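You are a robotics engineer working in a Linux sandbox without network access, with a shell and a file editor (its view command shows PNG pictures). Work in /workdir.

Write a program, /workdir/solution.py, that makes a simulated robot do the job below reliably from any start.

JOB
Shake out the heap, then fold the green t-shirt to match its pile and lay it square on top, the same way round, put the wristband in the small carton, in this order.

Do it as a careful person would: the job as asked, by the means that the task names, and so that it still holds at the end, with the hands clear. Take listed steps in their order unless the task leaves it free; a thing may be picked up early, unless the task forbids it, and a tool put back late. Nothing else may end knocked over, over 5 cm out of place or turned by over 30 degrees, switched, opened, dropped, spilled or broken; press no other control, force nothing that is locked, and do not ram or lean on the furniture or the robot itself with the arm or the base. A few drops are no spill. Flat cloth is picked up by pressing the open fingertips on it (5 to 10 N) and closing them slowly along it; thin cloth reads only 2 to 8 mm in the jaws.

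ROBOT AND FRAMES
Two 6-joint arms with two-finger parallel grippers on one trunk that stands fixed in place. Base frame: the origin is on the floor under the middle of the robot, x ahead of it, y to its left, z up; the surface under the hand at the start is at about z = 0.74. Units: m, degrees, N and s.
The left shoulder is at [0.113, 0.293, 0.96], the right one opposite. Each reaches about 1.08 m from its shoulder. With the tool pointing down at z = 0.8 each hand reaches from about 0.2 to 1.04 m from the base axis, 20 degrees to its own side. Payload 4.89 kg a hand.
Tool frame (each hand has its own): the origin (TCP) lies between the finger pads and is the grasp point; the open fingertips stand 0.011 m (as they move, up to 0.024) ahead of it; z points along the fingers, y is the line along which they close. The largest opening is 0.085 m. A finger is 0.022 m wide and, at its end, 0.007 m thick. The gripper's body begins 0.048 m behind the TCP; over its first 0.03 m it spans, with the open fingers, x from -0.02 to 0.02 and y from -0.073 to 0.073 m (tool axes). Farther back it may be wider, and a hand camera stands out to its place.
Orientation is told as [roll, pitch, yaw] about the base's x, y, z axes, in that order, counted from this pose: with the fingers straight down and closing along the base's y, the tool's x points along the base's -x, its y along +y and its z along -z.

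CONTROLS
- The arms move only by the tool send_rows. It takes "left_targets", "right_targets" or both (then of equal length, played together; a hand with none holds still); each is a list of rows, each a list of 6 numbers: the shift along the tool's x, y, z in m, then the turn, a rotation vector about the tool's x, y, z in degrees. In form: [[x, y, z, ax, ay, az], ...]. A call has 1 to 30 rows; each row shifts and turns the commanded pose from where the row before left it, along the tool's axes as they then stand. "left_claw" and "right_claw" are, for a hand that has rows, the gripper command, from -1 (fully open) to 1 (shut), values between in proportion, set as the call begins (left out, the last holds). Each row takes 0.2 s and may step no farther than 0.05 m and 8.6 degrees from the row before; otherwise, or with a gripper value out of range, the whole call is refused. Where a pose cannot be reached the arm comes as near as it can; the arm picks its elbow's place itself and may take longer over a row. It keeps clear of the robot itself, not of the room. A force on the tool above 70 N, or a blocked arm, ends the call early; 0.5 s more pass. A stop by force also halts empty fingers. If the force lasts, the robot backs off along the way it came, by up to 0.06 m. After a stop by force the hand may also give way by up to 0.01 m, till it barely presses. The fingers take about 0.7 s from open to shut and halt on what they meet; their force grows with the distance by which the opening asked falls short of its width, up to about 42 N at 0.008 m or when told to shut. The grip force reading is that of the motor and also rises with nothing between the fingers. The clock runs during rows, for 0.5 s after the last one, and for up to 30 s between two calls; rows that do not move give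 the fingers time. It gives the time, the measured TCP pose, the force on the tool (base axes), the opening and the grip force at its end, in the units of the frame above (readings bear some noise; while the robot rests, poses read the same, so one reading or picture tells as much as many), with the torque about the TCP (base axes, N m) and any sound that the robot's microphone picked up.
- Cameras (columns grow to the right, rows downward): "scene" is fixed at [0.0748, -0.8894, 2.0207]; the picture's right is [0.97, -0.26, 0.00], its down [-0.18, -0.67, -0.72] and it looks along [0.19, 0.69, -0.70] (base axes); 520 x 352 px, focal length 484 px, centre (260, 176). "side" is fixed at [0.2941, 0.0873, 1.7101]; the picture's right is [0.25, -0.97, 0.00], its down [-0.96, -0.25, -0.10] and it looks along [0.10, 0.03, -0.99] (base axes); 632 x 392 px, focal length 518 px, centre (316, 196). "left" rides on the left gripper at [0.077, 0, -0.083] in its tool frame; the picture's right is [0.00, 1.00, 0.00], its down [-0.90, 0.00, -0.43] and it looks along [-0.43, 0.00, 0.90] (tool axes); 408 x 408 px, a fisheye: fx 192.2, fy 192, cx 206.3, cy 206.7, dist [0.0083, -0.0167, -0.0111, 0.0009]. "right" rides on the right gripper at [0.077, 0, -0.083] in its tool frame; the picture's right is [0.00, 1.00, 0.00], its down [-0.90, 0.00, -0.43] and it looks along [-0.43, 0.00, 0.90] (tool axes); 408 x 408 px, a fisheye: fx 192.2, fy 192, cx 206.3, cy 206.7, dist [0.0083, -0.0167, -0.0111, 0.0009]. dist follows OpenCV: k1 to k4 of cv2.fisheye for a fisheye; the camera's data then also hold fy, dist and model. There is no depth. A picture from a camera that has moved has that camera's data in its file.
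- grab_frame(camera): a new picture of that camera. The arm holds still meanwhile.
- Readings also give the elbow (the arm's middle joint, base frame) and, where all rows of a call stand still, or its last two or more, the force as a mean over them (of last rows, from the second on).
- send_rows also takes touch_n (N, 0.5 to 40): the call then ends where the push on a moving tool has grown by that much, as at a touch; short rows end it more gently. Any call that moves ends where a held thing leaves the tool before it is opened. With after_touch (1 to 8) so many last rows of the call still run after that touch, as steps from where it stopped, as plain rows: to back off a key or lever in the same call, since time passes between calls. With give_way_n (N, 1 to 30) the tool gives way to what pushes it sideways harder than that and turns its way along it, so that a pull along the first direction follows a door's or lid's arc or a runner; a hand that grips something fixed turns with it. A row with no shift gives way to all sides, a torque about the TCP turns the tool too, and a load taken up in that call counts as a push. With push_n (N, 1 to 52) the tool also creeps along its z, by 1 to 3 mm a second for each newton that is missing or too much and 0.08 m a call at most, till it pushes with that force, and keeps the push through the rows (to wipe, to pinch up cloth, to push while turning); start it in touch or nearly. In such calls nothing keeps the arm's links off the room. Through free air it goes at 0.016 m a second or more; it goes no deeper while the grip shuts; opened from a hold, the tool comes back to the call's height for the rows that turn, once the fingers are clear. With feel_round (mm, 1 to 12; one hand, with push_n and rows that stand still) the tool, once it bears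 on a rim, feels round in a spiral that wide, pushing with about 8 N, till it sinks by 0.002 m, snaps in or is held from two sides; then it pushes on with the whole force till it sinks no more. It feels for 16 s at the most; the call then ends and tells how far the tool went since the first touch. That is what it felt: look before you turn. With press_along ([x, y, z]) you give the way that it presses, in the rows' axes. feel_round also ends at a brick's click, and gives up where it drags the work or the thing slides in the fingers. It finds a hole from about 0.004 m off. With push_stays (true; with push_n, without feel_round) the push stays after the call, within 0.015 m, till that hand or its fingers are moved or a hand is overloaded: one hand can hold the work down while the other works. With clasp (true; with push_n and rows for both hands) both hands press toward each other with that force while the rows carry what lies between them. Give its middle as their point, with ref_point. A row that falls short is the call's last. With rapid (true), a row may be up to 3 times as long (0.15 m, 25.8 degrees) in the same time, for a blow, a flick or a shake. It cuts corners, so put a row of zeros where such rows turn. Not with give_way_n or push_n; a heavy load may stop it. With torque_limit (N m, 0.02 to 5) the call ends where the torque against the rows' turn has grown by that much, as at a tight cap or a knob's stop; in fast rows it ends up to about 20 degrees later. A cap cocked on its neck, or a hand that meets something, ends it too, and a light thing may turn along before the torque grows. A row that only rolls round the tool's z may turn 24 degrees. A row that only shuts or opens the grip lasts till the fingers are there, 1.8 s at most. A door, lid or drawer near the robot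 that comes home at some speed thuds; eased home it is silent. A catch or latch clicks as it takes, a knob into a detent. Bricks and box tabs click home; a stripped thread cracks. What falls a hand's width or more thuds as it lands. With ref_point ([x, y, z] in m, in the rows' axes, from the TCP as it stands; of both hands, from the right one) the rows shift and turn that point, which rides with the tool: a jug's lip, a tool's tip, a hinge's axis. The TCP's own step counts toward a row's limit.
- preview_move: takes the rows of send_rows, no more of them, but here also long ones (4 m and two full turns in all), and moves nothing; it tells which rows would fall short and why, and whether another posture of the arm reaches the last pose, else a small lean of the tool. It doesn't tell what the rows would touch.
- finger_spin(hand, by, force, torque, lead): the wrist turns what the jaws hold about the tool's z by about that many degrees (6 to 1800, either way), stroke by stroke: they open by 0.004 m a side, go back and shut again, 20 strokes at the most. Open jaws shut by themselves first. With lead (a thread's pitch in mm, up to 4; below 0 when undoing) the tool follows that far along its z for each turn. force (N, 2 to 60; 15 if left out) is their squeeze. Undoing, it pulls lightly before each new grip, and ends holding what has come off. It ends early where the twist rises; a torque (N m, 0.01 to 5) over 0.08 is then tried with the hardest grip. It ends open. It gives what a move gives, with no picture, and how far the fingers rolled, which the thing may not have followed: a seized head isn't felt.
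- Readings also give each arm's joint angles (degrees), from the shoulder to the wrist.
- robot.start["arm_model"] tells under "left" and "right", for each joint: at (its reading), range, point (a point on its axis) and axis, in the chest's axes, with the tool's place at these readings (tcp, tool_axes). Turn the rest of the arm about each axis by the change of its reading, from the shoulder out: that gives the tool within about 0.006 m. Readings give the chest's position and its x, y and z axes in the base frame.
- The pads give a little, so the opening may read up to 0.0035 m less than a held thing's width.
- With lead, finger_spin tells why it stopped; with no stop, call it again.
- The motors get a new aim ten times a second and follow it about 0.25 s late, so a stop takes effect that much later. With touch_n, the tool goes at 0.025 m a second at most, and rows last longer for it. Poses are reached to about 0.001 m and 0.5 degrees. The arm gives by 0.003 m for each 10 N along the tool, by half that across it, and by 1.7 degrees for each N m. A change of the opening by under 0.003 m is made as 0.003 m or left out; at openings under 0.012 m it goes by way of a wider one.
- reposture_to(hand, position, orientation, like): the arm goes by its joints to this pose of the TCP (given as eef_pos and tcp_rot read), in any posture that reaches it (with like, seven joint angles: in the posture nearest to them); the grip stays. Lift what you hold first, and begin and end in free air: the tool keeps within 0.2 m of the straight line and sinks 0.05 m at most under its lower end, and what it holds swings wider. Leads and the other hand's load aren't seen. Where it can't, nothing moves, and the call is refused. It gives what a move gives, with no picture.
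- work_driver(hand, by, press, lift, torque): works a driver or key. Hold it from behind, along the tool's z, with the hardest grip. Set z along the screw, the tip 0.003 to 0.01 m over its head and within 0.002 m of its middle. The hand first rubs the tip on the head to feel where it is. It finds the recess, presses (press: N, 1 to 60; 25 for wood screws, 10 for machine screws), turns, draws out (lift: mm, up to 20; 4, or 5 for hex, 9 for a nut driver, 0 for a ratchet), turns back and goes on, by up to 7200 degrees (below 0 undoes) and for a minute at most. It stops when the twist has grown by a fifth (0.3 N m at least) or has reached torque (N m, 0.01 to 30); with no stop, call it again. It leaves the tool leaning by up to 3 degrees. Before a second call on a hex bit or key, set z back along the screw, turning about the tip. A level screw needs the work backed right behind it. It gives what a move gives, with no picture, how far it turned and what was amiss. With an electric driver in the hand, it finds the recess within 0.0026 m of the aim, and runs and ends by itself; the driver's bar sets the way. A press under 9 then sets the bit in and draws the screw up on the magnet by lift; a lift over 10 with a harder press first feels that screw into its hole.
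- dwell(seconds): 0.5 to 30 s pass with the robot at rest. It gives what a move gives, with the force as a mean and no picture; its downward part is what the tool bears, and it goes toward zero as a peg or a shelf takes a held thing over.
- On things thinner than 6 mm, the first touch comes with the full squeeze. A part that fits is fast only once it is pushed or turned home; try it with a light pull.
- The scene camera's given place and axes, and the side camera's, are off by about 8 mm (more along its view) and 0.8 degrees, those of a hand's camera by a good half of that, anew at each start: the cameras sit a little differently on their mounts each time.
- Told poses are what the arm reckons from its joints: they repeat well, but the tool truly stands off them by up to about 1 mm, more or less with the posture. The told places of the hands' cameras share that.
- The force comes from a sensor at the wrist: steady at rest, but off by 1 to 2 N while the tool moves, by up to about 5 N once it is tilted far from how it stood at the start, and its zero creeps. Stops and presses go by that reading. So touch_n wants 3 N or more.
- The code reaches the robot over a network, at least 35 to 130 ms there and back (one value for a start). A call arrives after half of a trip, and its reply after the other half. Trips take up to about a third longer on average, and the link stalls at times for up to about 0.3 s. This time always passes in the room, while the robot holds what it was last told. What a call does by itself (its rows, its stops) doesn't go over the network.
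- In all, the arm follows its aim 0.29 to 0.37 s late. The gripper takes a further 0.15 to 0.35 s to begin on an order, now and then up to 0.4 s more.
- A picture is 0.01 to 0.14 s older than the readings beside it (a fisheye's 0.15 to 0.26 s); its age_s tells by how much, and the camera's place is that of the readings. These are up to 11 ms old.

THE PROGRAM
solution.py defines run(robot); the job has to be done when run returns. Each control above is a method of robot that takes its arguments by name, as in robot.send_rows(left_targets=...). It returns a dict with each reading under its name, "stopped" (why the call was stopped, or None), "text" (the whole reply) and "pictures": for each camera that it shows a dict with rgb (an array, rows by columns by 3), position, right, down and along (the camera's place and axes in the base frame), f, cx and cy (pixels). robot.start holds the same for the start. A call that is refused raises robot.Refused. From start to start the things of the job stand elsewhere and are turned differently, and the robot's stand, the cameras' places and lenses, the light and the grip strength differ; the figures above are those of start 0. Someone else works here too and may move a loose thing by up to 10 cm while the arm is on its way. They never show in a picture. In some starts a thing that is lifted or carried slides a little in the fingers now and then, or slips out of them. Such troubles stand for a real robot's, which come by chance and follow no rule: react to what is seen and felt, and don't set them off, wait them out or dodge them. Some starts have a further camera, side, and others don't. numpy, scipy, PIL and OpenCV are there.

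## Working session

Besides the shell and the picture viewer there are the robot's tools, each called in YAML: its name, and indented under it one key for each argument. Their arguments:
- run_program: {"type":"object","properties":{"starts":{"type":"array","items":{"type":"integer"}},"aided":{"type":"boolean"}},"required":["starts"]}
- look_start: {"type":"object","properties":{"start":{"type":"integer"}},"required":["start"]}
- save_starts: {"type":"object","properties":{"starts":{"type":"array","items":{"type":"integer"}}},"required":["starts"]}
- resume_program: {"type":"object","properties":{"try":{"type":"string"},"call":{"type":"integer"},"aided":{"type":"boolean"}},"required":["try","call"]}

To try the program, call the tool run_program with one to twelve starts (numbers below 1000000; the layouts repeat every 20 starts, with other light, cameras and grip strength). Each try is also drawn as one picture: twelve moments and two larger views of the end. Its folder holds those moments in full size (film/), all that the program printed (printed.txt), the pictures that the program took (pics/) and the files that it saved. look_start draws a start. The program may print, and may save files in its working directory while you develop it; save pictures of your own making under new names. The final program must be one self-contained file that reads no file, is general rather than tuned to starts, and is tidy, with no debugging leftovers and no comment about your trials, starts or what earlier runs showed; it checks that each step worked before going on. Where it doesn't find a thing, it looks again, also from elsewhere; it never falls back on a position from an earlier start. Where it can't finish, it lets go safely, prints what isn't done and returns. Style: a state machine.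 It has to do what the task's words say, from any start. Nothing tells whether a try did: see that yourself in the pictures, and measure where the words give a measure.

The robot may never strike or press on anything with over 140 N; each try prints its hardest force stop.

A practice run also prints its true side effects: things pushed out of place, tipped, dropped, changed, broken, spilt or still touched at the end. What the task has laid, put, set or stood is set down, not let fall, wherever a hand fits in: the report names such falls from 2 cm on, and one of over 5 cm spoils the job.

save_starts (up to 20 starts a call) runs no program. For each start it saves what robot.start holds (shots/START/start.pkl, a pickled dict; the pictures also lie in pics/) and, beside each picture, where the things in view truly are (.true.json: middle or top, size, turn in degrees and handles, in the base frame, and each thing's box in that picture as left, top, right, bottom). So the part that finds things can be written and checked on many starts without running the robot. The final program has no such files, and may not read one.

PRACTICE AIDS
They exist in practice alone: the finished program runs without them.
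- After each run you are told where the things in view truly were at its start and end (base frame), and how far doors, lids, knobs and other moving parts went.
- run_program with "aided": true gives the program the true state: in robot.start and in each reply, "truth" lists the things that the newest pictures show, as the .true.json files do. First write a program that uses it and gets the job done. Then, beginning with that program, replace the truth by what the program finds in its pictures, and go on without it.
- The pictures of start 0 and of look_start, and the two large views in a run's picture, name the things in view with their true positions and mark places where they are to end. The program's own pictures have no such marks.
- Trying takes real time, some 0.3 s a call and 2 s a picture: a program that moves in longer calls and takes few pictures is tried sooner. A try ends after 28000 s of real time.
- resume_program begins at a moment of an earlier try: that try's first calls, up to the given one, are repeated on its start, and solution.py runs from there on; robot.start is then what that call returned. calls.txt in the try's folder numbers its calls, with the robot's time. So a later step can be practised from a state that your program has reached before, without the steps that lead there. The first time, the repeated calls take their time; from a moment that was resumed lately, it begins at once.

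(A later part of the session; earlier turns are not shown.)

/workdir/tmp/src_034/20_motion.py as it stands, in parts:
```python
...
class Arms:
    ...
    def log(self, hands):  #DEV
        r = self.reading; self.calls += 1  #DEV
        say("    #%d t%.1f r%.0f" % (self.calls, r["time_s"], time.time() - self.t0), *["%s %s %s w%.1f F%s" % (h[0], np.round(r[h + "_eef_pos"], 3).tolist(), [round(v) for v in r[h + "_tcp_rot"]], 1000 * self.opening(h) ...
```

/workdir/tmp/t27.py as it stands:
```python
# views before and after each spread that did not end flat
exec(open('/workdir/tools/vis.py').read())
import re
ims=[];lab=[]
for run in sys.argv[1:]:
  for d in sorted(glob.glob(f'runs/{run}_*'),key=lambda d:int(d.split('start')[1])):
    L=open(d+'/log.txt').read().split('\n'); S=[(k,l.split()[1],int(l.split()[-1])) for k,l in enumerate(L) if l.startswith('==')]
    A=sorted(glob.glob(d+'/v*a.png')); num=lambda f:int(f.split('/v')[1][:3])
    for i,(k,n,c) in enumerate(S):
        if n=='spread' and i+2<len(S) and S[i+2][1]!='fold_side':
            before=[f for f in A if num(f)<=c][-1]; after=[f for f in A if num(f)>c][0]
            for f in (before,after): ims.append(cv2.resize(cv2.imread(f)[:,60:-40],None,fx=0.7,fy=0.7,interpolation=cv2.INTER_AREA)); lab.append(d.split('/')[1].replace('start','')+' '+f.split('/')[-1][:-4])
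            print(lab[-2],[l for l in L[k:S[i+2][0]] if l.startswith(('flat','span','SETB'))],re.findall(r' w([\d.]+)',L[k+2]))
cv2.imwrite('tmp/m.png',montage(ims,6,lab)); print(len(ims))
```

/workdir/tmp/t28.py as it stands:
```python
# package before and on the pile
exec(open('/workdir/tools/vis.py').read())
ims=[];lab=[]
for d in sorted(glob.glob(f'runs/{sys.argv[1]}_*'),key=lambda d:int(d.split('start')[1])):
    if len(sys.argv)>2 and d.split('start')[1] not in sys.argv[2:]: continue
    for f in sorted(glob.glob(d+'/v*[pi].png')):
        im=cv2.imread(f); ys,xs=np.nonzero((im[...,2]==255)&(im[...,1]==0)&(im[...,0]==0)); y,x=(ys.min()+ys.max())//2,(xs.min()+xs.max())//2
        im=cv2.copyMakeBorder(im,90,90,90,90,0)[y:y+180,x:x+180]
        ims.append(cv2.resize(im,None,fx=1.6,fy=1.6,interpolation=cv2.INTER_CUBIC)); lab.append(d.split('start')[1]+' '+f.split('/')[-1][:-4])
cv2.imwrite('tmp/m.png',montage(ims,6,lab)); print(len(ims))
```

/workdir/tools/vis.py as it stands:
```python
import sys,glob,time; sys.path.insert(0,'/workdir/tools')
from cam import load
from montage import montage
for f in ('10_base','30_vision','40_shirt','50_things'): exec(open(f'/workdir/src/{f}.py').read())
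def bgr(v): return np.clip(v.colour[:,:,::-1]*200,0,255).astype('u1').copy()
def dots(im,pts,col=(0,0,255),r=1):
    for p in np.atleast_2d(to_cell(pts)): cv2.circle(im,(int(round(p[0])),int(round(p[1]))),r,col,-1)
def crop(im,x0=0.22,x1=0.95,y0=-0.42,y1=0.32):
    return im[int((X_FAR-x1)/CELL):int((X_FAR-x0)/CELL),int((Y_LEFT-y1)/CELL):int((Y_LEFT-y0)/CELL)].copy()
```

```bash
cd /workdir; for d in runs/034_*; do echo "#### $d"; grep -E '^(==|SETBACK)' $d/log.txt | awk '{if($1=="=="){printf "%s(%d) ", substr($2,1,6), $4}else{printf "[%s] ", $0}}'; echo; grep -E '^camera' $d/log.txt | tr '\n' ' '; echo; grep -E '^(package|beyond|TRUE|moved|flat|grip)' $d/log.txt | cut -c1-160; done; python tmp/t32.py 034 | cut -c1-150; python tmp/t28.py 034
```

```text
#### runs/034_start140
survey(0) calibr(15) assess(25) shake(25) pull_a(42) assess(62) shake(62) pull_a(79) assess(97) spread(97) assess(124) fold_s(124) fold_s(140) fold_h(158) stack(176) inspec(204) take_b(204) put_ba(218) 
camera left [ 0.3 -3.1] camera right [0.7 1.1] 
flat? -4 [0.169 0.174 0.17  0.17  0.169 0.17 ] 0.001 [1.22 1.47]
moved [0.002 0.005] 0.2 crease 0.115 [-4, -2, -3, -5, -6, -6, -7, -5, -4, -3, -3, -3, -2, -1, -1, 0, -1, -2, -1, 0]
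moved [ 0.002 -0.012] 0.6 crease 0.115 [-10, -9, -8, -8, -8, -7, -8, -8, -9, -8, -8, -7, -7, -6, -5, -3, -2, -2, 0, -1]
package [ 0.429 -0.031] -2.0 [0.21  0.237] 0.934
beyond l f r n [0.001 0.005 0.005 0.008] sticks [0.007 0.008 0.006 0.003] print 947 955 [-0.012 -0.03 ] creases 0
TRUE pile [0.446, -0.455, 0.771] -8.0 centre [-3, -18] corners [[-97, -122], [-108, 105], [84, 114], [93, -117]] neck [-25, 114] z 0.798 0.825 0.783 own [[71, 7
grip 0 0.085 0.03
#### runs/034_start141
survey(0) calibr(14) assess(24) shake(24) pull_a(40) assess(59) spread(59) assess(86) fold_s(86) fold_s(102) fold_h(123) stack(140) inspec(168) take_b(168) put_ba(180) 
camera left [-0.  -2.9] camera right [ 1.1 -7.8] 
flat? 3 [0.169 0.177 0.17  0.167 0.167 0.17 ] 0.007 [1.22 1.52]
moved [0.    0.008] -0.5 crease 0.116 [-9, -8, -8, -8, -8, -8, -11, -10, -8, -6, -5, -3, -3, -2, 0, 2, 2, 4, 4, 4]
moved [ 0.003 -0.007] -0.1 crease 0.116 [-3, -2, -3, -3, -3, -4, -4, -3, -4, -4, -6, -7, -6, -6, -5, -5, -5, -6, -5, -5]
package [ 0.412 -0.035] 5.2 [0.218 0.239] 0.93
beyond l f r n [-0.007  0.004  0.006  0.01 ] sticks [0.004 0.008 0.003 0.005] print 1017 976 [-0.008 -0.037] creases 0
TRUE pile [0.425, -0.43, 0.771] 15.0 centre [-6, -17] corners [[98, -118], [-99, -130], [-116, 104], [93, 93]] neck [-6, 113] z 0.796 0.821 0.783 own [[41, 79],
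grip 0 0.085 0.03
#### runs/034_start144
survey(0) calibr(15) assess(24) shake(24) pull_a(40) assess(60) shake(60) pull_a(76) assess(96) spread(96) assess(122) fold_s(122) fold_s(140) fold_h(158) stack(175) inspec(202) take_b(202) put_ba(218) 
camera left [ 3.7 -1.3] camera right [-0.5 -1.7] 
flat? -2 [0.168 0.173 0.168 0.167 0.164 0.169] 0.005 [1.27 1.46]
moved [0.003 0.005] -0.4 crease 0.112 [-1, -1, 0, 0, -1, -1, -2, -1, -1, 0, 0, 1, 3, 3, 4, 4, 5, 5, 5, 5]
moved [ 0.006 -0.009] -0.2 crease 0.112 [-4, -4, -5, -6, -7, -7, -8, -8, -8, -8, -7, -6, -6, -4, -4, -3, -3, -3, -1, -4]
package [ 0.426 -0.053] 1.7 [0.208 0.237] 0.925
beyond l f r n [-0.004  0.008  0.004  0.004] sticks [0.004 0.006 0.003 0.002] print 1094 979 [-0.005 -0.033] creases 0
TRUE pile [0.402, -0.443, 0.771] 0.0 centre [-6, -13] corners [[96, -117], [-104, -120], [-106, 112], [84, 114]] neck [-16, 125] z 0.796 0.818 0.777 own [[54, 6
grip 0 0.085 0.03
#### runs/034_start146
survey(0) calibr(15) assess(25) shake(25) assess(45) shake(45) pull_a(62) assess(80) shake(80) pull_a(98) assess(118) shake(118) pull_a(134) assess(153) shake(153) pull_a(170) assess(190) shake(190) pull_a(206) assess(229) spread(229) assess(257) fold_s(257) fold_s(276) fold_h(293) stack(310) inspec(340) take_b(340) put_ba(354) 
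camera left [-0.5  4.3] camera right [1.1 1.7] 
flat? -4 [0.169 0.171 0.169 0.168 0.16  0.167] 0.008 [0.93 1.35]
moved [0.001 0.002] 0.6 crease 0.115 [7, 5, 2, -1, -3, -3, -5, -3, -3, -3, -2, -2, -3, -4, -4, -4, -5, -4, -2, -1]
moved [ 0.004 -0.008] 0.3 crease 0.115 [-8, -7, -6, -6, -7, -7, -6, -6, -5, -5, -5, -4, -1, 1, 1, 2, 2, 5, 6, 8]
package [ 0.416 -0.024] -4.6 [0.222 0.241] 0.907
beyond l f r n [-0.007 -0.006  0.001  0.013] sticks [0.004 0.005 0.005 0.005] print 966 987 [-0.004 -0.04 ] creases 0
TRUE pile [0.409, -0.452, 0.771] 7.0 centre [-5, -21] corners [[97, -121], [-97, -124], [-105, 93], [94, 102]] neck [-19, 105] z 0.797 0.824 0.783 own [[24, 66]
grip 0 0.085 0.03
#### runs/034_start148
survey(0) calibr(15) assess(26) shake(26) pull_a(42) assess(62) shake(62) pull_a(80) assess(102) spread(102) assess(129) fold_s(129) fold_s(147) fold_h(168) stack(185) inspec(212) take_b(212) put_ba(225) 
camera left [8.9 0.4] camera right [ 7.8 -1.2] 
flat? -2 [0.171 0.17  0.167 0.165 0.161 0.172] 0.009 [1.29 1.31]
moved [0.002 0.   ] 0.2 crease 0.118 [1, 5, 4, 1, -2, -3, -3, -4, -3, -2, 0, -1, -2, -1, 0, 1, 3, 6, 7, 7]
moved [ 0.006 -0.01 ] 0.2 crease 0.118 [-8, -6, -6, -7, -7, -7, -9, -9, -10, -10, -10, -9, -11, -11, -8, -5, -4, -4, -4, -5]
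package [ 0.424 -0.064] 1.0 [0.232 0.246] 0.9
beyond l f r n [-0.008  0.015  0.017  0.004] sticks [0.002 0.009 0.009 0.002] print 949 972 [-0.003 -0.026] creases 0
TRUE pile [0.404, -0.455, 0.771] -3.0 centre [-9, -10] corners [[-89, -120], [-118, 106], [86, 125], [98, -111]] neck [-26, 127] z 0.796 0.818 0.782 own [[52, 6
grip 0 0.085 0.03
#### runs/034_start150
survey(0) calibr(14) assess(24) shake(24) pull_a(43) assess(62) shake(62) pull_a(80) assess(104) spread(104) assess(131) fold_s(131) fold_s(149) fold_h(165) stack(182) inspec(210) take_b(210) put_ba(223) 
camera left [ 4.2 -1.9] camera right [-3.2 -0.4] 
flat? -1 [0.167 0.173 0.17  0.17  0.171 0.168] -0.001 [0.7  1.25]
moved [0.004 0.006] 0.2 crease 0.117 [-8, -9, -8, -11, -13, -14, -15, -14, -12, -11, -10, -9, -8, -6, -5, -6, -5, -6, -6, -7]
moved [ 0.003 -0.006] 0.4 crease 0.117 [1, 1, 2, 2, 3, 4, 5, 6, 6, 7, 6, 7, 7, 8, 7, 8, 6, 7, 6, 6]
package [ 0.423 -0.043] 0.7 [0.224 0.246] 0.917
beyond l f r n [-0.006  0.007 -0.003  0.011] sticks [0.004 0.007 0.002 0.002] print 994 944 [-0.001 -0.025] creases 0
TRUE pile [0.411, -0.461, 0.771] 7.0 centre [-2, -16] corners [[103, -110], [-98, -127], [-99, 105], [91, 113]] neck [-9, 119] z 0.797 0.82 0.783 own [[55, 65],
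grip 0 0.085 0.03
#### runs/034_start151
survey(0) calibr(15) assess(24) shake(24) pull_a(41) assess(60) shake(60) pull_a(77) assess(96) shake(96) pull_a(112) assess(131) shake(131) pull_a(147) assess(164) spread(164) assess(196) spread(196) assess(223) shake(223) pull_a(239) assess(259) spread(259) assess(289) fold_s(289) fold_s(306) fold_h(323) stack(339) inspec(368) take_b(368) [SETBACK a finger came down on something] take_b(382) put_ba(395) 
camera left [-1.4 -4. ] camera right [5.6 2.4] 
flat? -5 [0.168 0.172 0.17  0.171 0.173 0.171] 0.008 [0.43 1.44]
flat? -4 [0.171 0.171 0.173 0.174 0.174 0.171] 0.006 [0.41 1.28]
flat? 1 [0.174 0.162 0.168 0.164 0.165 0.175] -0.003 [1.66 1.07]
moved [0.003 0.005] -0.2 crease 0.116 [-7, -6, -7, -7, -9, -8, -10, -9, -9, -8, -8, -9, -9, -8, -8, -7, -8, -10, -8, -7]
moved [ 0.004 -0.009] 0.3 crease 0.116 [-3, -2, -3, -3, -3, -4, -3, -2, -2, -2, -1, -2, -1, -1, -1, -2, -1, -1, -1, -2]
package [ 0.424 -0.091] 0.8 [0.217 0.24 ] 0.927
beyond l f r n [-0.01   0.015  0.012  0.005] sticks [0.003 0.008 0.006 0.003] print 992 909 [ 0.008 -0.024] creases 21
TRUE pile [0.404, -0.451, 0.771] -1.0 centre [-8, -12] corners [[-90, -119], [-119, 101], [84, 120], [96, -117]] neck [-3, 129] z 0.795 0.817 0.78 own [[48, 68]
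grip 0 0.085 0.03
grip 0 0.085 0.03
#### runs/034_start152
survey(0) calibr(13) assess(22) shake(22) pull_a(47) assess(66) shake(66) pull_a(83) assess(103) spread(103) assess(130) spread(130) assess(162) shake(162) pull_a(180) assess(200) spread(200) assess(228) spread(228) assess(255) shake(255) pull_a(272) assess(294) spread(294) assess(324) spread(324) assess(355) shake(355) pull_a(371) assess(391) spread(391) assess(423) fold_s(423) fold_s(441) fold_h(458) stack(476) inspec(505) take_b(505) put_ba(520) 
camera left [-6.5  1.9] camera right [ 2.2 -5.2] 
flat? -4 [0.166 0.17  0.165 0.163 0.159 0.168] -0.015 [1.19 1.34]
flat? -3 [0.166 0.17  0.167 0.164 0.161 0.167] -0.016 [1.18 1.34]
flat? -4 [0.165 0.163 0.166 0.165 0.161 0.172] -0.018 [0.   1.18]
flat? 2 [0.168 0.154 0.164 0.164 0.16  0.171] -0.017 [0.03 0.94]
flat? -4 [0.166 0.165 0.168 0.165 0.164 0.175] -0.018 [0.97 1.22]
flat? -1 [0.167 0.165 0.167 0.164 0.161 0.172] -0.019 [1.21 1.23]
flat? -7 [0.163 0.17  0.163 0.163 0.162 0.164] -0.006 [0.96 1.32]
moved [ 0.002 -0.001] 0.6 crease 0.115 [6, 6, 5, 4, 2, 1, -1, -1, -1, -1, -1, -2, -2, -1, -2, -2, -2, -3, -5, -5]
moved [ 0.003 -0.012] 1.2 crease 0.115 [-13, -10, -9, -7, -7, -7, -6, -6, -6, -4, -3, -3, -2, -3, -2, -1, -2, -3, -4, -3]
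package [ 0.425 -0.036] -7.4 [0.221 0.237] 0.928
beyond l f r n [-0.001  0.004 -0.001  0.01 ] sticks [0.003 0.007 0.002 0.002] print 967 943 [-0.005 -0.038] creases 0
TRUE pile [0.414, -0.441, 0.771] 2.0 centre [-1, -19] corners [[105, -117], [-103, -125], [-96, 105], [97, 114]] neck [-23, 115] z 0.796 0.821 0.783 own [[34, 5
grip 0 0.085 0.03
#### runs/034_start153
survey(0) calibr(13) assess(23) shake(23) pull_a(39) assess(62) spread(62) assess(89) fold_s(89) fold_s(111) fold_h(128) stack(146) inspec(175) take_b(175) put_ba(188) 
camera left [ 5.2 -0.9] camera right [ 7.6 -5. ] 
flat? 0 [0.161 0.176 0.17  0.168 0.166 0.164] -0.003 [0.98 1.51]
moved [ 0.004 -0.001] 1.5 crease 0.117 [-5, -2, 0, -5, -6, -8, -10, -11, -9, -9, -9, -9, -9, -11, -12, -12, -12, -12, -12, -12]
moved [ 0.003 -0.008] 0.4 crease 0.117 [-3, -3, -4, -4, -5, -4, -4, -3, -4, -4, -5, -6, -6, -7, -5, -6, -6, -6, -6, -7]
package [0.455 0.085] 1.0 [0.229 0.243] 0.898
beyond l f r n [-0.002  0.003  0.005  0.016] sticks [0.008 0.005 0.002 0.006] print 1078 1025 [-0.017 -0.039] creases 0
TRUE pile [0.447, -0.336, 0.771] -4.0 centre [-5, -18] corners [[-105, -126], [-109, 106], [88, 99], [99, -119]] neck [-10, 116] z 0.797 0.823 0.783 own [[34, 5
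grip 0 0.085 0.03
#### runs/034_start154
survey(0) calibr(15) assess(24) shake(24) pull_a(47) assess(71) shake(71) pull_a(88) assess(109) spread(109) assess(138) spread(138) assess(163) shake(163) pull_a(179) assess(199) spread(199) assess(225) fold_s(225) fold_s(242) fold_h(262) stack(281) inspec(308) take_b(308) put_ba(321) 
camera left [-2.   2.4] camera right [-6.7 -2.2] 
flat? 8 [0.179 0.162 0.172 0.17  0.161 0.17 ] -0.036 [0.74 0.64]
flat? 2 [0.178 0.161 0.172 0.17  0.163 0.172] -0.026 [0.69 0.7 ]
flat? -4 [0.169 0.164 0.165 0.164 0.162 0.167] -0.003 [0.76 1.09]
moved [ 0.    -0.001] 0.3 crease 0.115 [2, 4, 3, 0, -2, -3, -3, -3, -2, -2, -1, -1, 2, 4, 4, 6, 7, 7, 9, 9]
moved [ 0.004 -0.01 ] 0.8 crease 0.115 [-10, -10, -10, -10, -11, -11, -9, -9, -9, -8, -7, -5, -2, 0, 0, 0, 1, 3, 4, 7]
package [ 0.42  -0.028] -2.4 [0.217 0.235] 0.935
beyond l f r n [-0.009  0.005  0.007  0.01 ] sticks [0.004 0.006 0.004 0.006] print 989 959 [-0.001 -0.024] creases 0
TRUE pile [0.439, -0.42, 0.771] -7.0 centre [-8, -14] corners [[-103, -123], [-116, 101], [65, 123], [101, -113]] neck [-24, 117] z 0.796 0.818 0.785 own [[38, 
grip 0 0.085 0.03
#### runs/034_start156
survey(0) calibr(14) assess(23) shake(23) pull_a(39) assess(57) shake(57) pull_a(73) assess(93) spread(93) assess(120) spread(120) assess(145) fold_s(145) fold_s(163) fold_h(179) stack(196) inspec(223) take_b(223) put_ba(237) 
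camera left [3.7 2.3] camera right [-2.3 -8.3] 
flat? -2 [0.176 0.162 0.174 0.174 0.17  0.18 ] -0.01 [1.07 0.44]
flat? 4 [0.172 0.174 0.174 0.175 0.178 0.172] 0.009 [1.42 1.22]
moved [0.003 0.009] -0.1 crease 0.115 [-5, -3, -3, -3, -6, -6, -9, -9, -8, -9, -7, -8, -7, -5, -5, -4, -3, -3, -3, -2]
moved [ 0.005 -0.002] -1.0 crease 0.115 [1, 3, 2, 2, 2, 1, 3, 4, 4, 3, 3, 3, 2, 0, 0, -1, -1, -1, -2, -3]
package [ 0.421 -0.049] 6.6 [0.22  0.236] 0.933
beyond l f r n [0.001 0.008 0.006 0.005] sticks [0.008 0.011 0.003 0.002] print 986 972 [-0.001 -0.038] creases 0
TRUE pile [0.418, -0.432, 0.771] 16.0 centre [-4, -14] corners [[98, -111], [-108, -117], [-119, 101], [101, 89]] neck [-1, 117] z 0.795 0.819 0.783 own [[48, 8
grip 0 0.085 0.03
#### runs/034_start157
survey(0) calibr(15) assess(27) shake(27) pull_a(45) assess(64) shake(64) [SETBACK the right arm would meet the room at [0.7  0.07 1.04]] assess(89) shake(89) pull_a(106) assess(127) shake(127) pull_a(146) assess(167) shake(167) pull_a(183) assess(201) shake(201) pull_a(218) assess(240) shake(240) pull_a(257) assess(276) spread(276) assess(308) spread(308) assess(334) fold_s(334) fold_s(351) fold_h(370) stack(387) inspec(416) take_b(416) put_ba(430) 
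camera left [-0.1 -1.9] camera right [-0.2 -8.3] 
flat? -3 [0.17  0.166 0.167 0.167 0.166 0.17 ] -0.0 [0.6  0.46]
flat? 2 [0.174 0.16  0.167 0.164 0.16  0.176] 0.003 [0.92 0.76]
moved [ 0.002 -0.   ] 0.8 crease 0.115 [8, 6, 3, 3, 3, 1, 1, 3, 3, 3, 2, 2, 4, 4, 4, 2, -1, -4, -5, -3]
moved [ 0.006 -0.004] 0.2 crease 0.115 [-7, -6, -4, -5, -5, -5, -4, -4, -2, -1, 1, 1, 2, 2, 2, 3, 2, 4, 6, 7]
package [ 0.421 -0.073] 0.6 [0.223 0.233] 0.945
beyond l f r n [-0.     0.011  0.002  0.001] sticks [0.004 0.005 0.001 0.005] print 1053 985 [ 0.011 -0.023] creases 0
TRUE pile [0.35, -0.429, 0.771] 3.0 centre [-6, -3] corners [[100, -106], [-111, -108], [-102, 123], [99, 114]] neck [-2, 127] z 0.797 0.818 0.773 own [[55, 99]
grip 0 0.085 0.03
034_140 lean 5 pile err 1 0 len 0.21  0.237 near [[93, -117], [-97, -122]] neck [-25, 114] ctr [-3, -18] z 0.798 0.825 0.783 w [['19.6', '20.4']] [['6
034_141 lean 10 pile err 1 -1 len 0.218 0.239 near [[98, -118], [-99, -130]] neck [-6, 113] ctr [-6, -17] z 0.796 0.821 0.783 w [['19.9', '19.9']] [['
034_144 lean 10 pile err 4 -2 len 0.208 0.237 near [[96, -117], [-104, -120]] neck [-16, 125] ctr [-6, -13] z 0.796 0.818 0.777 w [['8.8', '7.2']] [['
034_146 lean 10 pile err 4 -1 len 0.222 0.241 near [[97, -121], [-97, -124]] neck [-19, 105] ctr [-5, -21] z 0.797 0.824 0.783 w [['8.5', '7.1']] [['8
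034_148 lean 10 pile err 2 0 len 0.232 0.246 near [[98, -111], [-89, -120]] neck [-26, 127] ctr [-9, -10] z 0.796 0.818 0.782 w [['6.9', '9.2']] [['6.
034_150 lean 10 pile err 4 0 len 0.224 0.246 near [[103, -110], [-98, -127]] neck [-9, 119] ctr [-2, -16] z 0.797 0.82 0.783 w [['7.5', '7.5']] [['6.3
034_151 lean 10 pile err 3 0 len 0.217 0.24  near [[96, -117], [-90, -119]] neck [-3, 129] ctr [-8, -12] z 0.795 0.817 0.78 w [['19.9', '19.6']] [['7.
034_152 lean 10 pile err 3 1 len 0.221 0.237 near [[105, -117], [-103, -125]] neck [-23, 115] ctr [-1, -19] z 0.796 0.821 0.783 w [['19.5', '19.5']] [
034_153 lean 5 pile err 2 0 len 0.229 0.243 near [[99, -119], [-105, -126]] neck [-10, 116] ctr [-5, -18] z 0.797 0.823 0.783 w [['19.8', '20.1']] [['
034_154 lean 5 pile err 3 -2 len 0.217 0.235 near [[101, -113], [-103, -123]] neck [-24, 117] ctr [-8, -14] z 0.796 0.818 0.785 w [['19.6', '20.1']] [
034_156 lean 10 pile err 3 -1 len 0.22  0.236 near [[98, -111], [-108, -117]] neck [-1, 117] ctr [-4, -14] z 0.795 0.819 0.783 w [['8.0', '7.2']] [['6
034_157 lean 25 pile err 7 0 len 0.223 0.233 near [[100, -106], [-111, -108]] neck [-2, 127] ctr [-6, -3] z 0.797 0.818 0.773 w [['8.8', '8.4']] [['6.
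24
```

View /workdir/tmp/m.png

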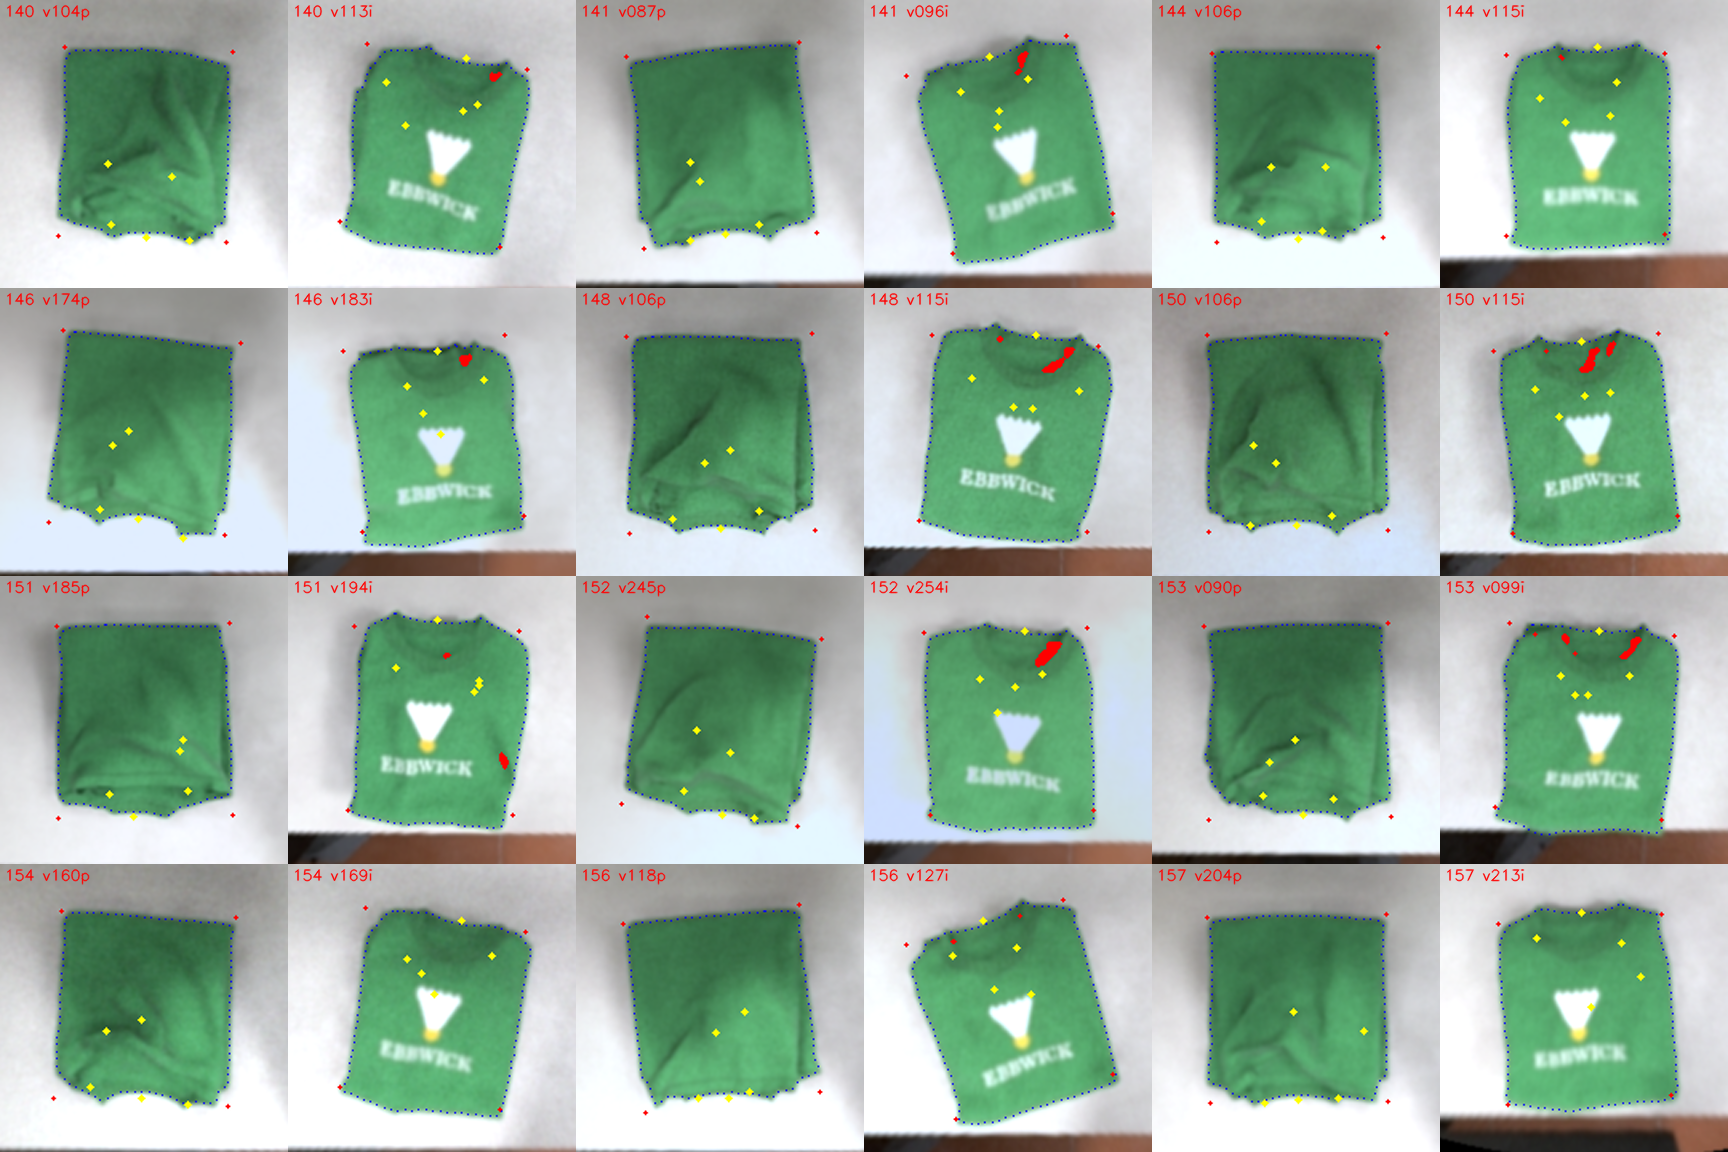

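```bash
cd /workdir && cat > tmp/t35.py <<'EOF'
import sys,glob,re,numpy as np
for run in sys.argv[1:]:
  for d in sorted(glob.glob(f'runs/{run}_*'),key=lambda d:int(d.split('start')[1])):
    L=open(d+'/log.txt').read().split('\n'); T=None
    for l in L:
        if l.startswith('   truth'): T=eval(l[9:])
        if l.startswith('assess area'): a=l
        if l.startswith('flat?'):
            c=np.array(T['own_corners']); n=np.array(T['neck'])
            print(d[-3:],l[:62],'| true len %.3f hem %.3f open %.2f top %.3f'%(np.linalg.norm((c[0]+c[1])[:2]/2-n[:2]),np.linalg.norm((c[0]-c[1])[:2]),T['lies_open'],T['top_z']),a[7:17])
EOF
python tmp/t35.py 033 034; python tmp/t27.py 034
```

```text
120 flat? 1 [0.169 0.165 0.166 0.166 0.161 0.167] -0.005 [1.3  1.1 | true len 0.462 hem 0.294 open 0.93 top 0.767 area 0.166
122 flat? -21 [0.163 0.167 0.164 0.164 0.168 0.158] -0.02 [0.31 0. | true len 0.457 hem 0.317 open 0.87 top 0.764 area 0.153
122 flat? 0 [0.172 0.17  0.17  0.168 0.167 0.169] -0.017 [0.41 1.0 | true len 0.456 hem 0.324 open 0.89 top 0.777 area 0.158
122 flat? 1 [0.168 0.162 0.165 0.163 0.164 0.172] -0.013 [1.3  1.0 | true len 0.459 hem 0.330 open 0.93 top 0.759 area 0.163
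123 flat? 1 [0.166 0.162 0.16  0.158 0.15  0.156] -0.003 [1.2  0.7 | true len 0.459 hem 0.278 open 0.89 top 0.763 area 0.160
123 flat? -5 [0.164 0.168 0.164 0.166 0.161 0.155] -0.004 [0.65 1. | true len 0.462 hem 0.284 open 0.91 top 0.768 area 0.162
125 flat? 4 [0.17  0.172 0.169 0.17  0.167 0.171] 0.012 [1.28 0.73 | true len 0.464 hem 0.320 open 0.92 top 0.773 area 0.171
127 flat? -7 [0.164 0.17  0.166 0.166 0.167 0.167] -0.007 [1.09 1. | true len 0.459 hem 0.332 open 0.93 top 0.760 area 0.167
129 flat? -4 [0.172 0.173 0.171 0.171 0.171 0.172] 0.011 [1.53 1.4 | true len 0.460 hem 0.319 open 0.93 top 0.764 area 0.179
132 flat? -2 [0.173 0.174 0.172 0.17  0.164 0.172] 0.01 [1.49 0.85 | true len 0.464 hem 0.309 open 0.91 top 0.771 area 0.174
133 flat? 2 [0.179 0.172 0.175 0.172 0.169 0.18 ] 0.02 [1.6  1.35] | true len 0.470 hem 0.321 open 0.95 top 0.761 area 0.182
135 flat? 0 [0.168 0.17  0.17  0.172 0.174 0.17 ] 0.008 [0.61 1.25 | true len 0.469 hem 0.325 open 0.93 top 0.763 area 0.170
137 flat? -3 [0.172 0.169 0.171 0.169 0.166 0.168] 0.006 [1.28 1.2 | true len 0.458 hem 0.329 open 0.94 top 0.760 area 0.171
137 flat? 4 [0.165 0.17  0.17  0.169 0.166 0.169] 0.004 [1.06 1.24 | true len 0.460 hem 0.320 open 0.93 top 0.762 area 0.168
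138 flat? 4 [0.165 0.183 0.188 0.172 0.043 0.161] -0.025 [0.39 1.7 | true len 0.410 hem 0.329 open 0.83 top 0.774 area 0.159
138 flat? 8 [0.161 0.182 0.177 0.178 0.13  0.175] -0.018 [0.64 1.7 | true len 0.422 hem 0.348 open 0.86 top 0.772 area 0.165
138 flat? 0 [0.176 0.172 0.171 0.171 0.168 0.173] 0.014 [1.59 0.83 | true len 0.466 hem 0.319 open 0.92 top 0.767 area 0.176
139 flat? -5 [0.172 0.171 0.172 0.169 0.168 0.168] 0.005 [0.83 1.4 | true len 0.458 hem 0.316 open 0.92 top 0.765 area 0.171
140 flat? -4 [0.169 0.174 0.17  0.17  0.169 0.17 ] 0.001 [1.22 1.4 | true len 0.470 hem 0.334 open 0.96 top 0.761 area 0.173
141 flat? 3 [0.169 0.177 0.17  0.167 0.167 0.17 ] 0.007 [1.22 1.52 | true len 0.455 hem 0.325 open 0.94 top 0.760 area 0.173
144 flat? -2 [0.168 0.173 0.168 0.167 0.164 0.169] 0.005 [1.27 1.4 | true len 0.457 hem 0.320 open 0.94 top 0.764 area 0.173
146 flat? -4 [0.169 0.171 0.169 0.168 0.16  0.167] 0.008 [0.93 1.3 | true len 0.464 hem 0.327 open 0.94 top 0.765 area 0.170
148 flat? -2 [0.171 0.17  0.167 0.165 0.161 0.172] 0.009 [1.29 1.3 | true len 0.464 hem 0.316 open 0.92 top 0.764 area 0.172
150 flat? -1 [0.167 0.173 0.17  0.17  0.171 0.168] -0.001 [0.7  1. | true len 0.466 hem 0.320 open 0.93 top 0.763 area 0.167
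151 flat? -5 [0.168 0.172 0.17  0.171 0.173 0.171] 0.008 [0.43 1.4 | true len 0.467 hem 0.333 open 0.92 top 0.766 area 0.169
151 flat? -4 [0.171 0.171 0.173 0.174 0.174 0.171] 0.006 [0.41 1.2 | true len 0.464 hem 0.325 open 0.91 top 0.764 area 0.168
151 flat? 1 [0.174 0.162 0.168 0.164 0.165 0.175] -0.003 [1.66 1.0 | true len 0.451 hem 0.328 open 0.93 top 0.764 area 0.171
152 flat? -4 [0.166 0.17  0.165 0.163 0.159 0.168] -0.015 [1.19 1. | true len 0.455 hem 0.317 open 0.92 top 0.762 area 0.164
152 flat? -3 [0.166 0.17  0.167 0.164 0.161 0.167] -0.016 [1.18 1. | true len 0.446 hem 0.313 open 0.92 top 0.764 area 0.164
152 flat? -4 [0.165 0.163 0.166 0.165 0.161 0.172] -0.018 [0.   1. | true len 0.440 hem 0.308 open 0.86 top 0.771 area 0.152
152 flat? 2 [0.168 0.154 0.164 0.164 0.16  0.171] -0.017 [0.03 0.9 | true len 0.430 hem 0.308 open 0.83 top 0.770 area 0.150
152 flat? -4 [0.166 0.165 0.168 0.165 0.164 0.175] -0.018 [0.97 1. | true len 0.425 hem 0.311 open 0.91 top 0.766 area 0.161
152 flat? -1 [0.167 0.165 0.167 0.164 0.161 0.172] -0.019 [1.21 1. | true len 0.424 hem 0.314 open 0.90 top 0.765 area 0.162
152 flat? -7 [0.163 0.17  0.163 0.163 0.162 0.164] -0.006 [0.96 1. | true len 0.468 hem 0.313 open 0.92 top 0.758 area 0.165
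153 flat? 0 [0.161 0.176 0.17  0.168 0.166 0.164] -0.003 [0.98 1.5 | true len 0.462 hem 0.318 open 0.93 top 0.763 area 0.168
154 flat? 8 [0.179 0.162 0.172 0.17  0.161 0.17 ] -0.036 [0.74 0.6 | true len 0.398 hem 0.337 open 0.85 top 0.766 area 0.152
154 flat? 2 [0.178 0.161 0.172 0.17  0.163 0.172] -0.026 [0.69 0.7 | true len 0.405 hem 0.337 open 0.86 top 0.776 area 0.155
154 flat? -4 [0.169 0.164 0.165 0.164 0.162 0.167] -0.003 [0.76 1. | true len 0.461 hem 0.324 open 0.91 top 0.766 area 0.163
156 flat? -2 [0.176 0.162 0.174 0.174 0.17  0.18 ] -0.01 [1.07 0.4 | true len 0.440 hem 0.345 open 0.86 top 0.774 area 0.161
156 flat? 4 [0.172 0.174 0.174 0.175 0.178 0.172] 0.009 [1.42 1.22 | true len 0.459 hem 0.338 open 0.94 top 0.770 area 0.177
157 flat? -3 [0.17  0.166 0.167 0.167 0.166 0.17 ] -0.0 [0.6  0.46 | true len 0.445 hem 0.315 open 0.89 top 0.769 area 0.160
157 flat? 2 [0.174 0.16  0.167 0.164 0.16  0.176] 0.003 [0.92 0.76 | true len 0.467 hem 0.337 open 0.91 top 0.764 area 0.164
034_151 v095a ['span 0.34 0.29', 'flat? -5 [0.168 0.172 0.17  0.171 0.173 0.171] 0.008 [0.43 1.44]'] ['4.8', '2.5']
034_151 v109a ['span 0.324 0.289', 'flat? -4 [0.171 0.171 0.173 0.174 0.174 0.171] 0.006 [0.41 1.28]'] ['3.1', '2.5']
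034_152 v066a ['span 0.33 0.295', 'flat? -4 [0.166 0.17  0.165 0.163 0.159 0.168] -0.015 [1.19 1.34]'] ['2.6', '2.6']
034_152 v079a ['span 0.337 0.302', 'flat? -3 [0.166 0.17  0.167 0.164 0.161 0.167] -0.016 [1.18 1.34]'] ['2.6', '4.0']
034_152 v111a ['span 0.324 0.289', 'flat? -4 [0.165 0.163 0.166 0.165 0.161 0.172] -0.018 [0.   1.18]'] ['4.0', '3.3']
034_152 v124a ['span 0.338 0.303', 'flat? 2 [0.168 0.154 0.164 0.164 0.16  0.171] -0.017 [0.03 0.94]'] ['4.0', '2.6']
034_152 v156a ['span 0.328 0.293', 'flat? -4 [0.166 0.165 0.168 0.165 0.164 0.175] -0.018 [0.97 1.22]'] ['4.3', '2.3']
034_152 v169a ['span 0.335 0.3', 'flat? -1 [0.167 0.165 0.167 0.164 0.161 0.172] -0.019 [1.21 1.23]'] ['3.3', '3.6']
034_154 v069a ['span 0.399 0.319', 'flat? 8 [0.179 0.162 0.172 0.17  0.161 0.17 ] -0.036 [0.74 0.64]'] ['2.7', '2.7']
034_154 v085a ['span 0.321 0.301', 'flat? 2 [0.178 0.161 0.172 0.17  0.163 0.172] -0.026 [0.69 0.7 ]'] ['3.2', '2.4']
034_156 v061a ['span 0.325 0.29', 'flat? -2 [0.176 0.162 0.174 0.174 0.17  0.18 ] -0.01 [1.07 0.44]'] ['2.4', '2.4']
034_157 v147a ['span 0.324 0.289', 'flat? -3 [0.17  0.166 0.167 0.167 0.166 0.17 ] -0.0 [0.6  0.46]'] ['4.0', '2.4']
24
```

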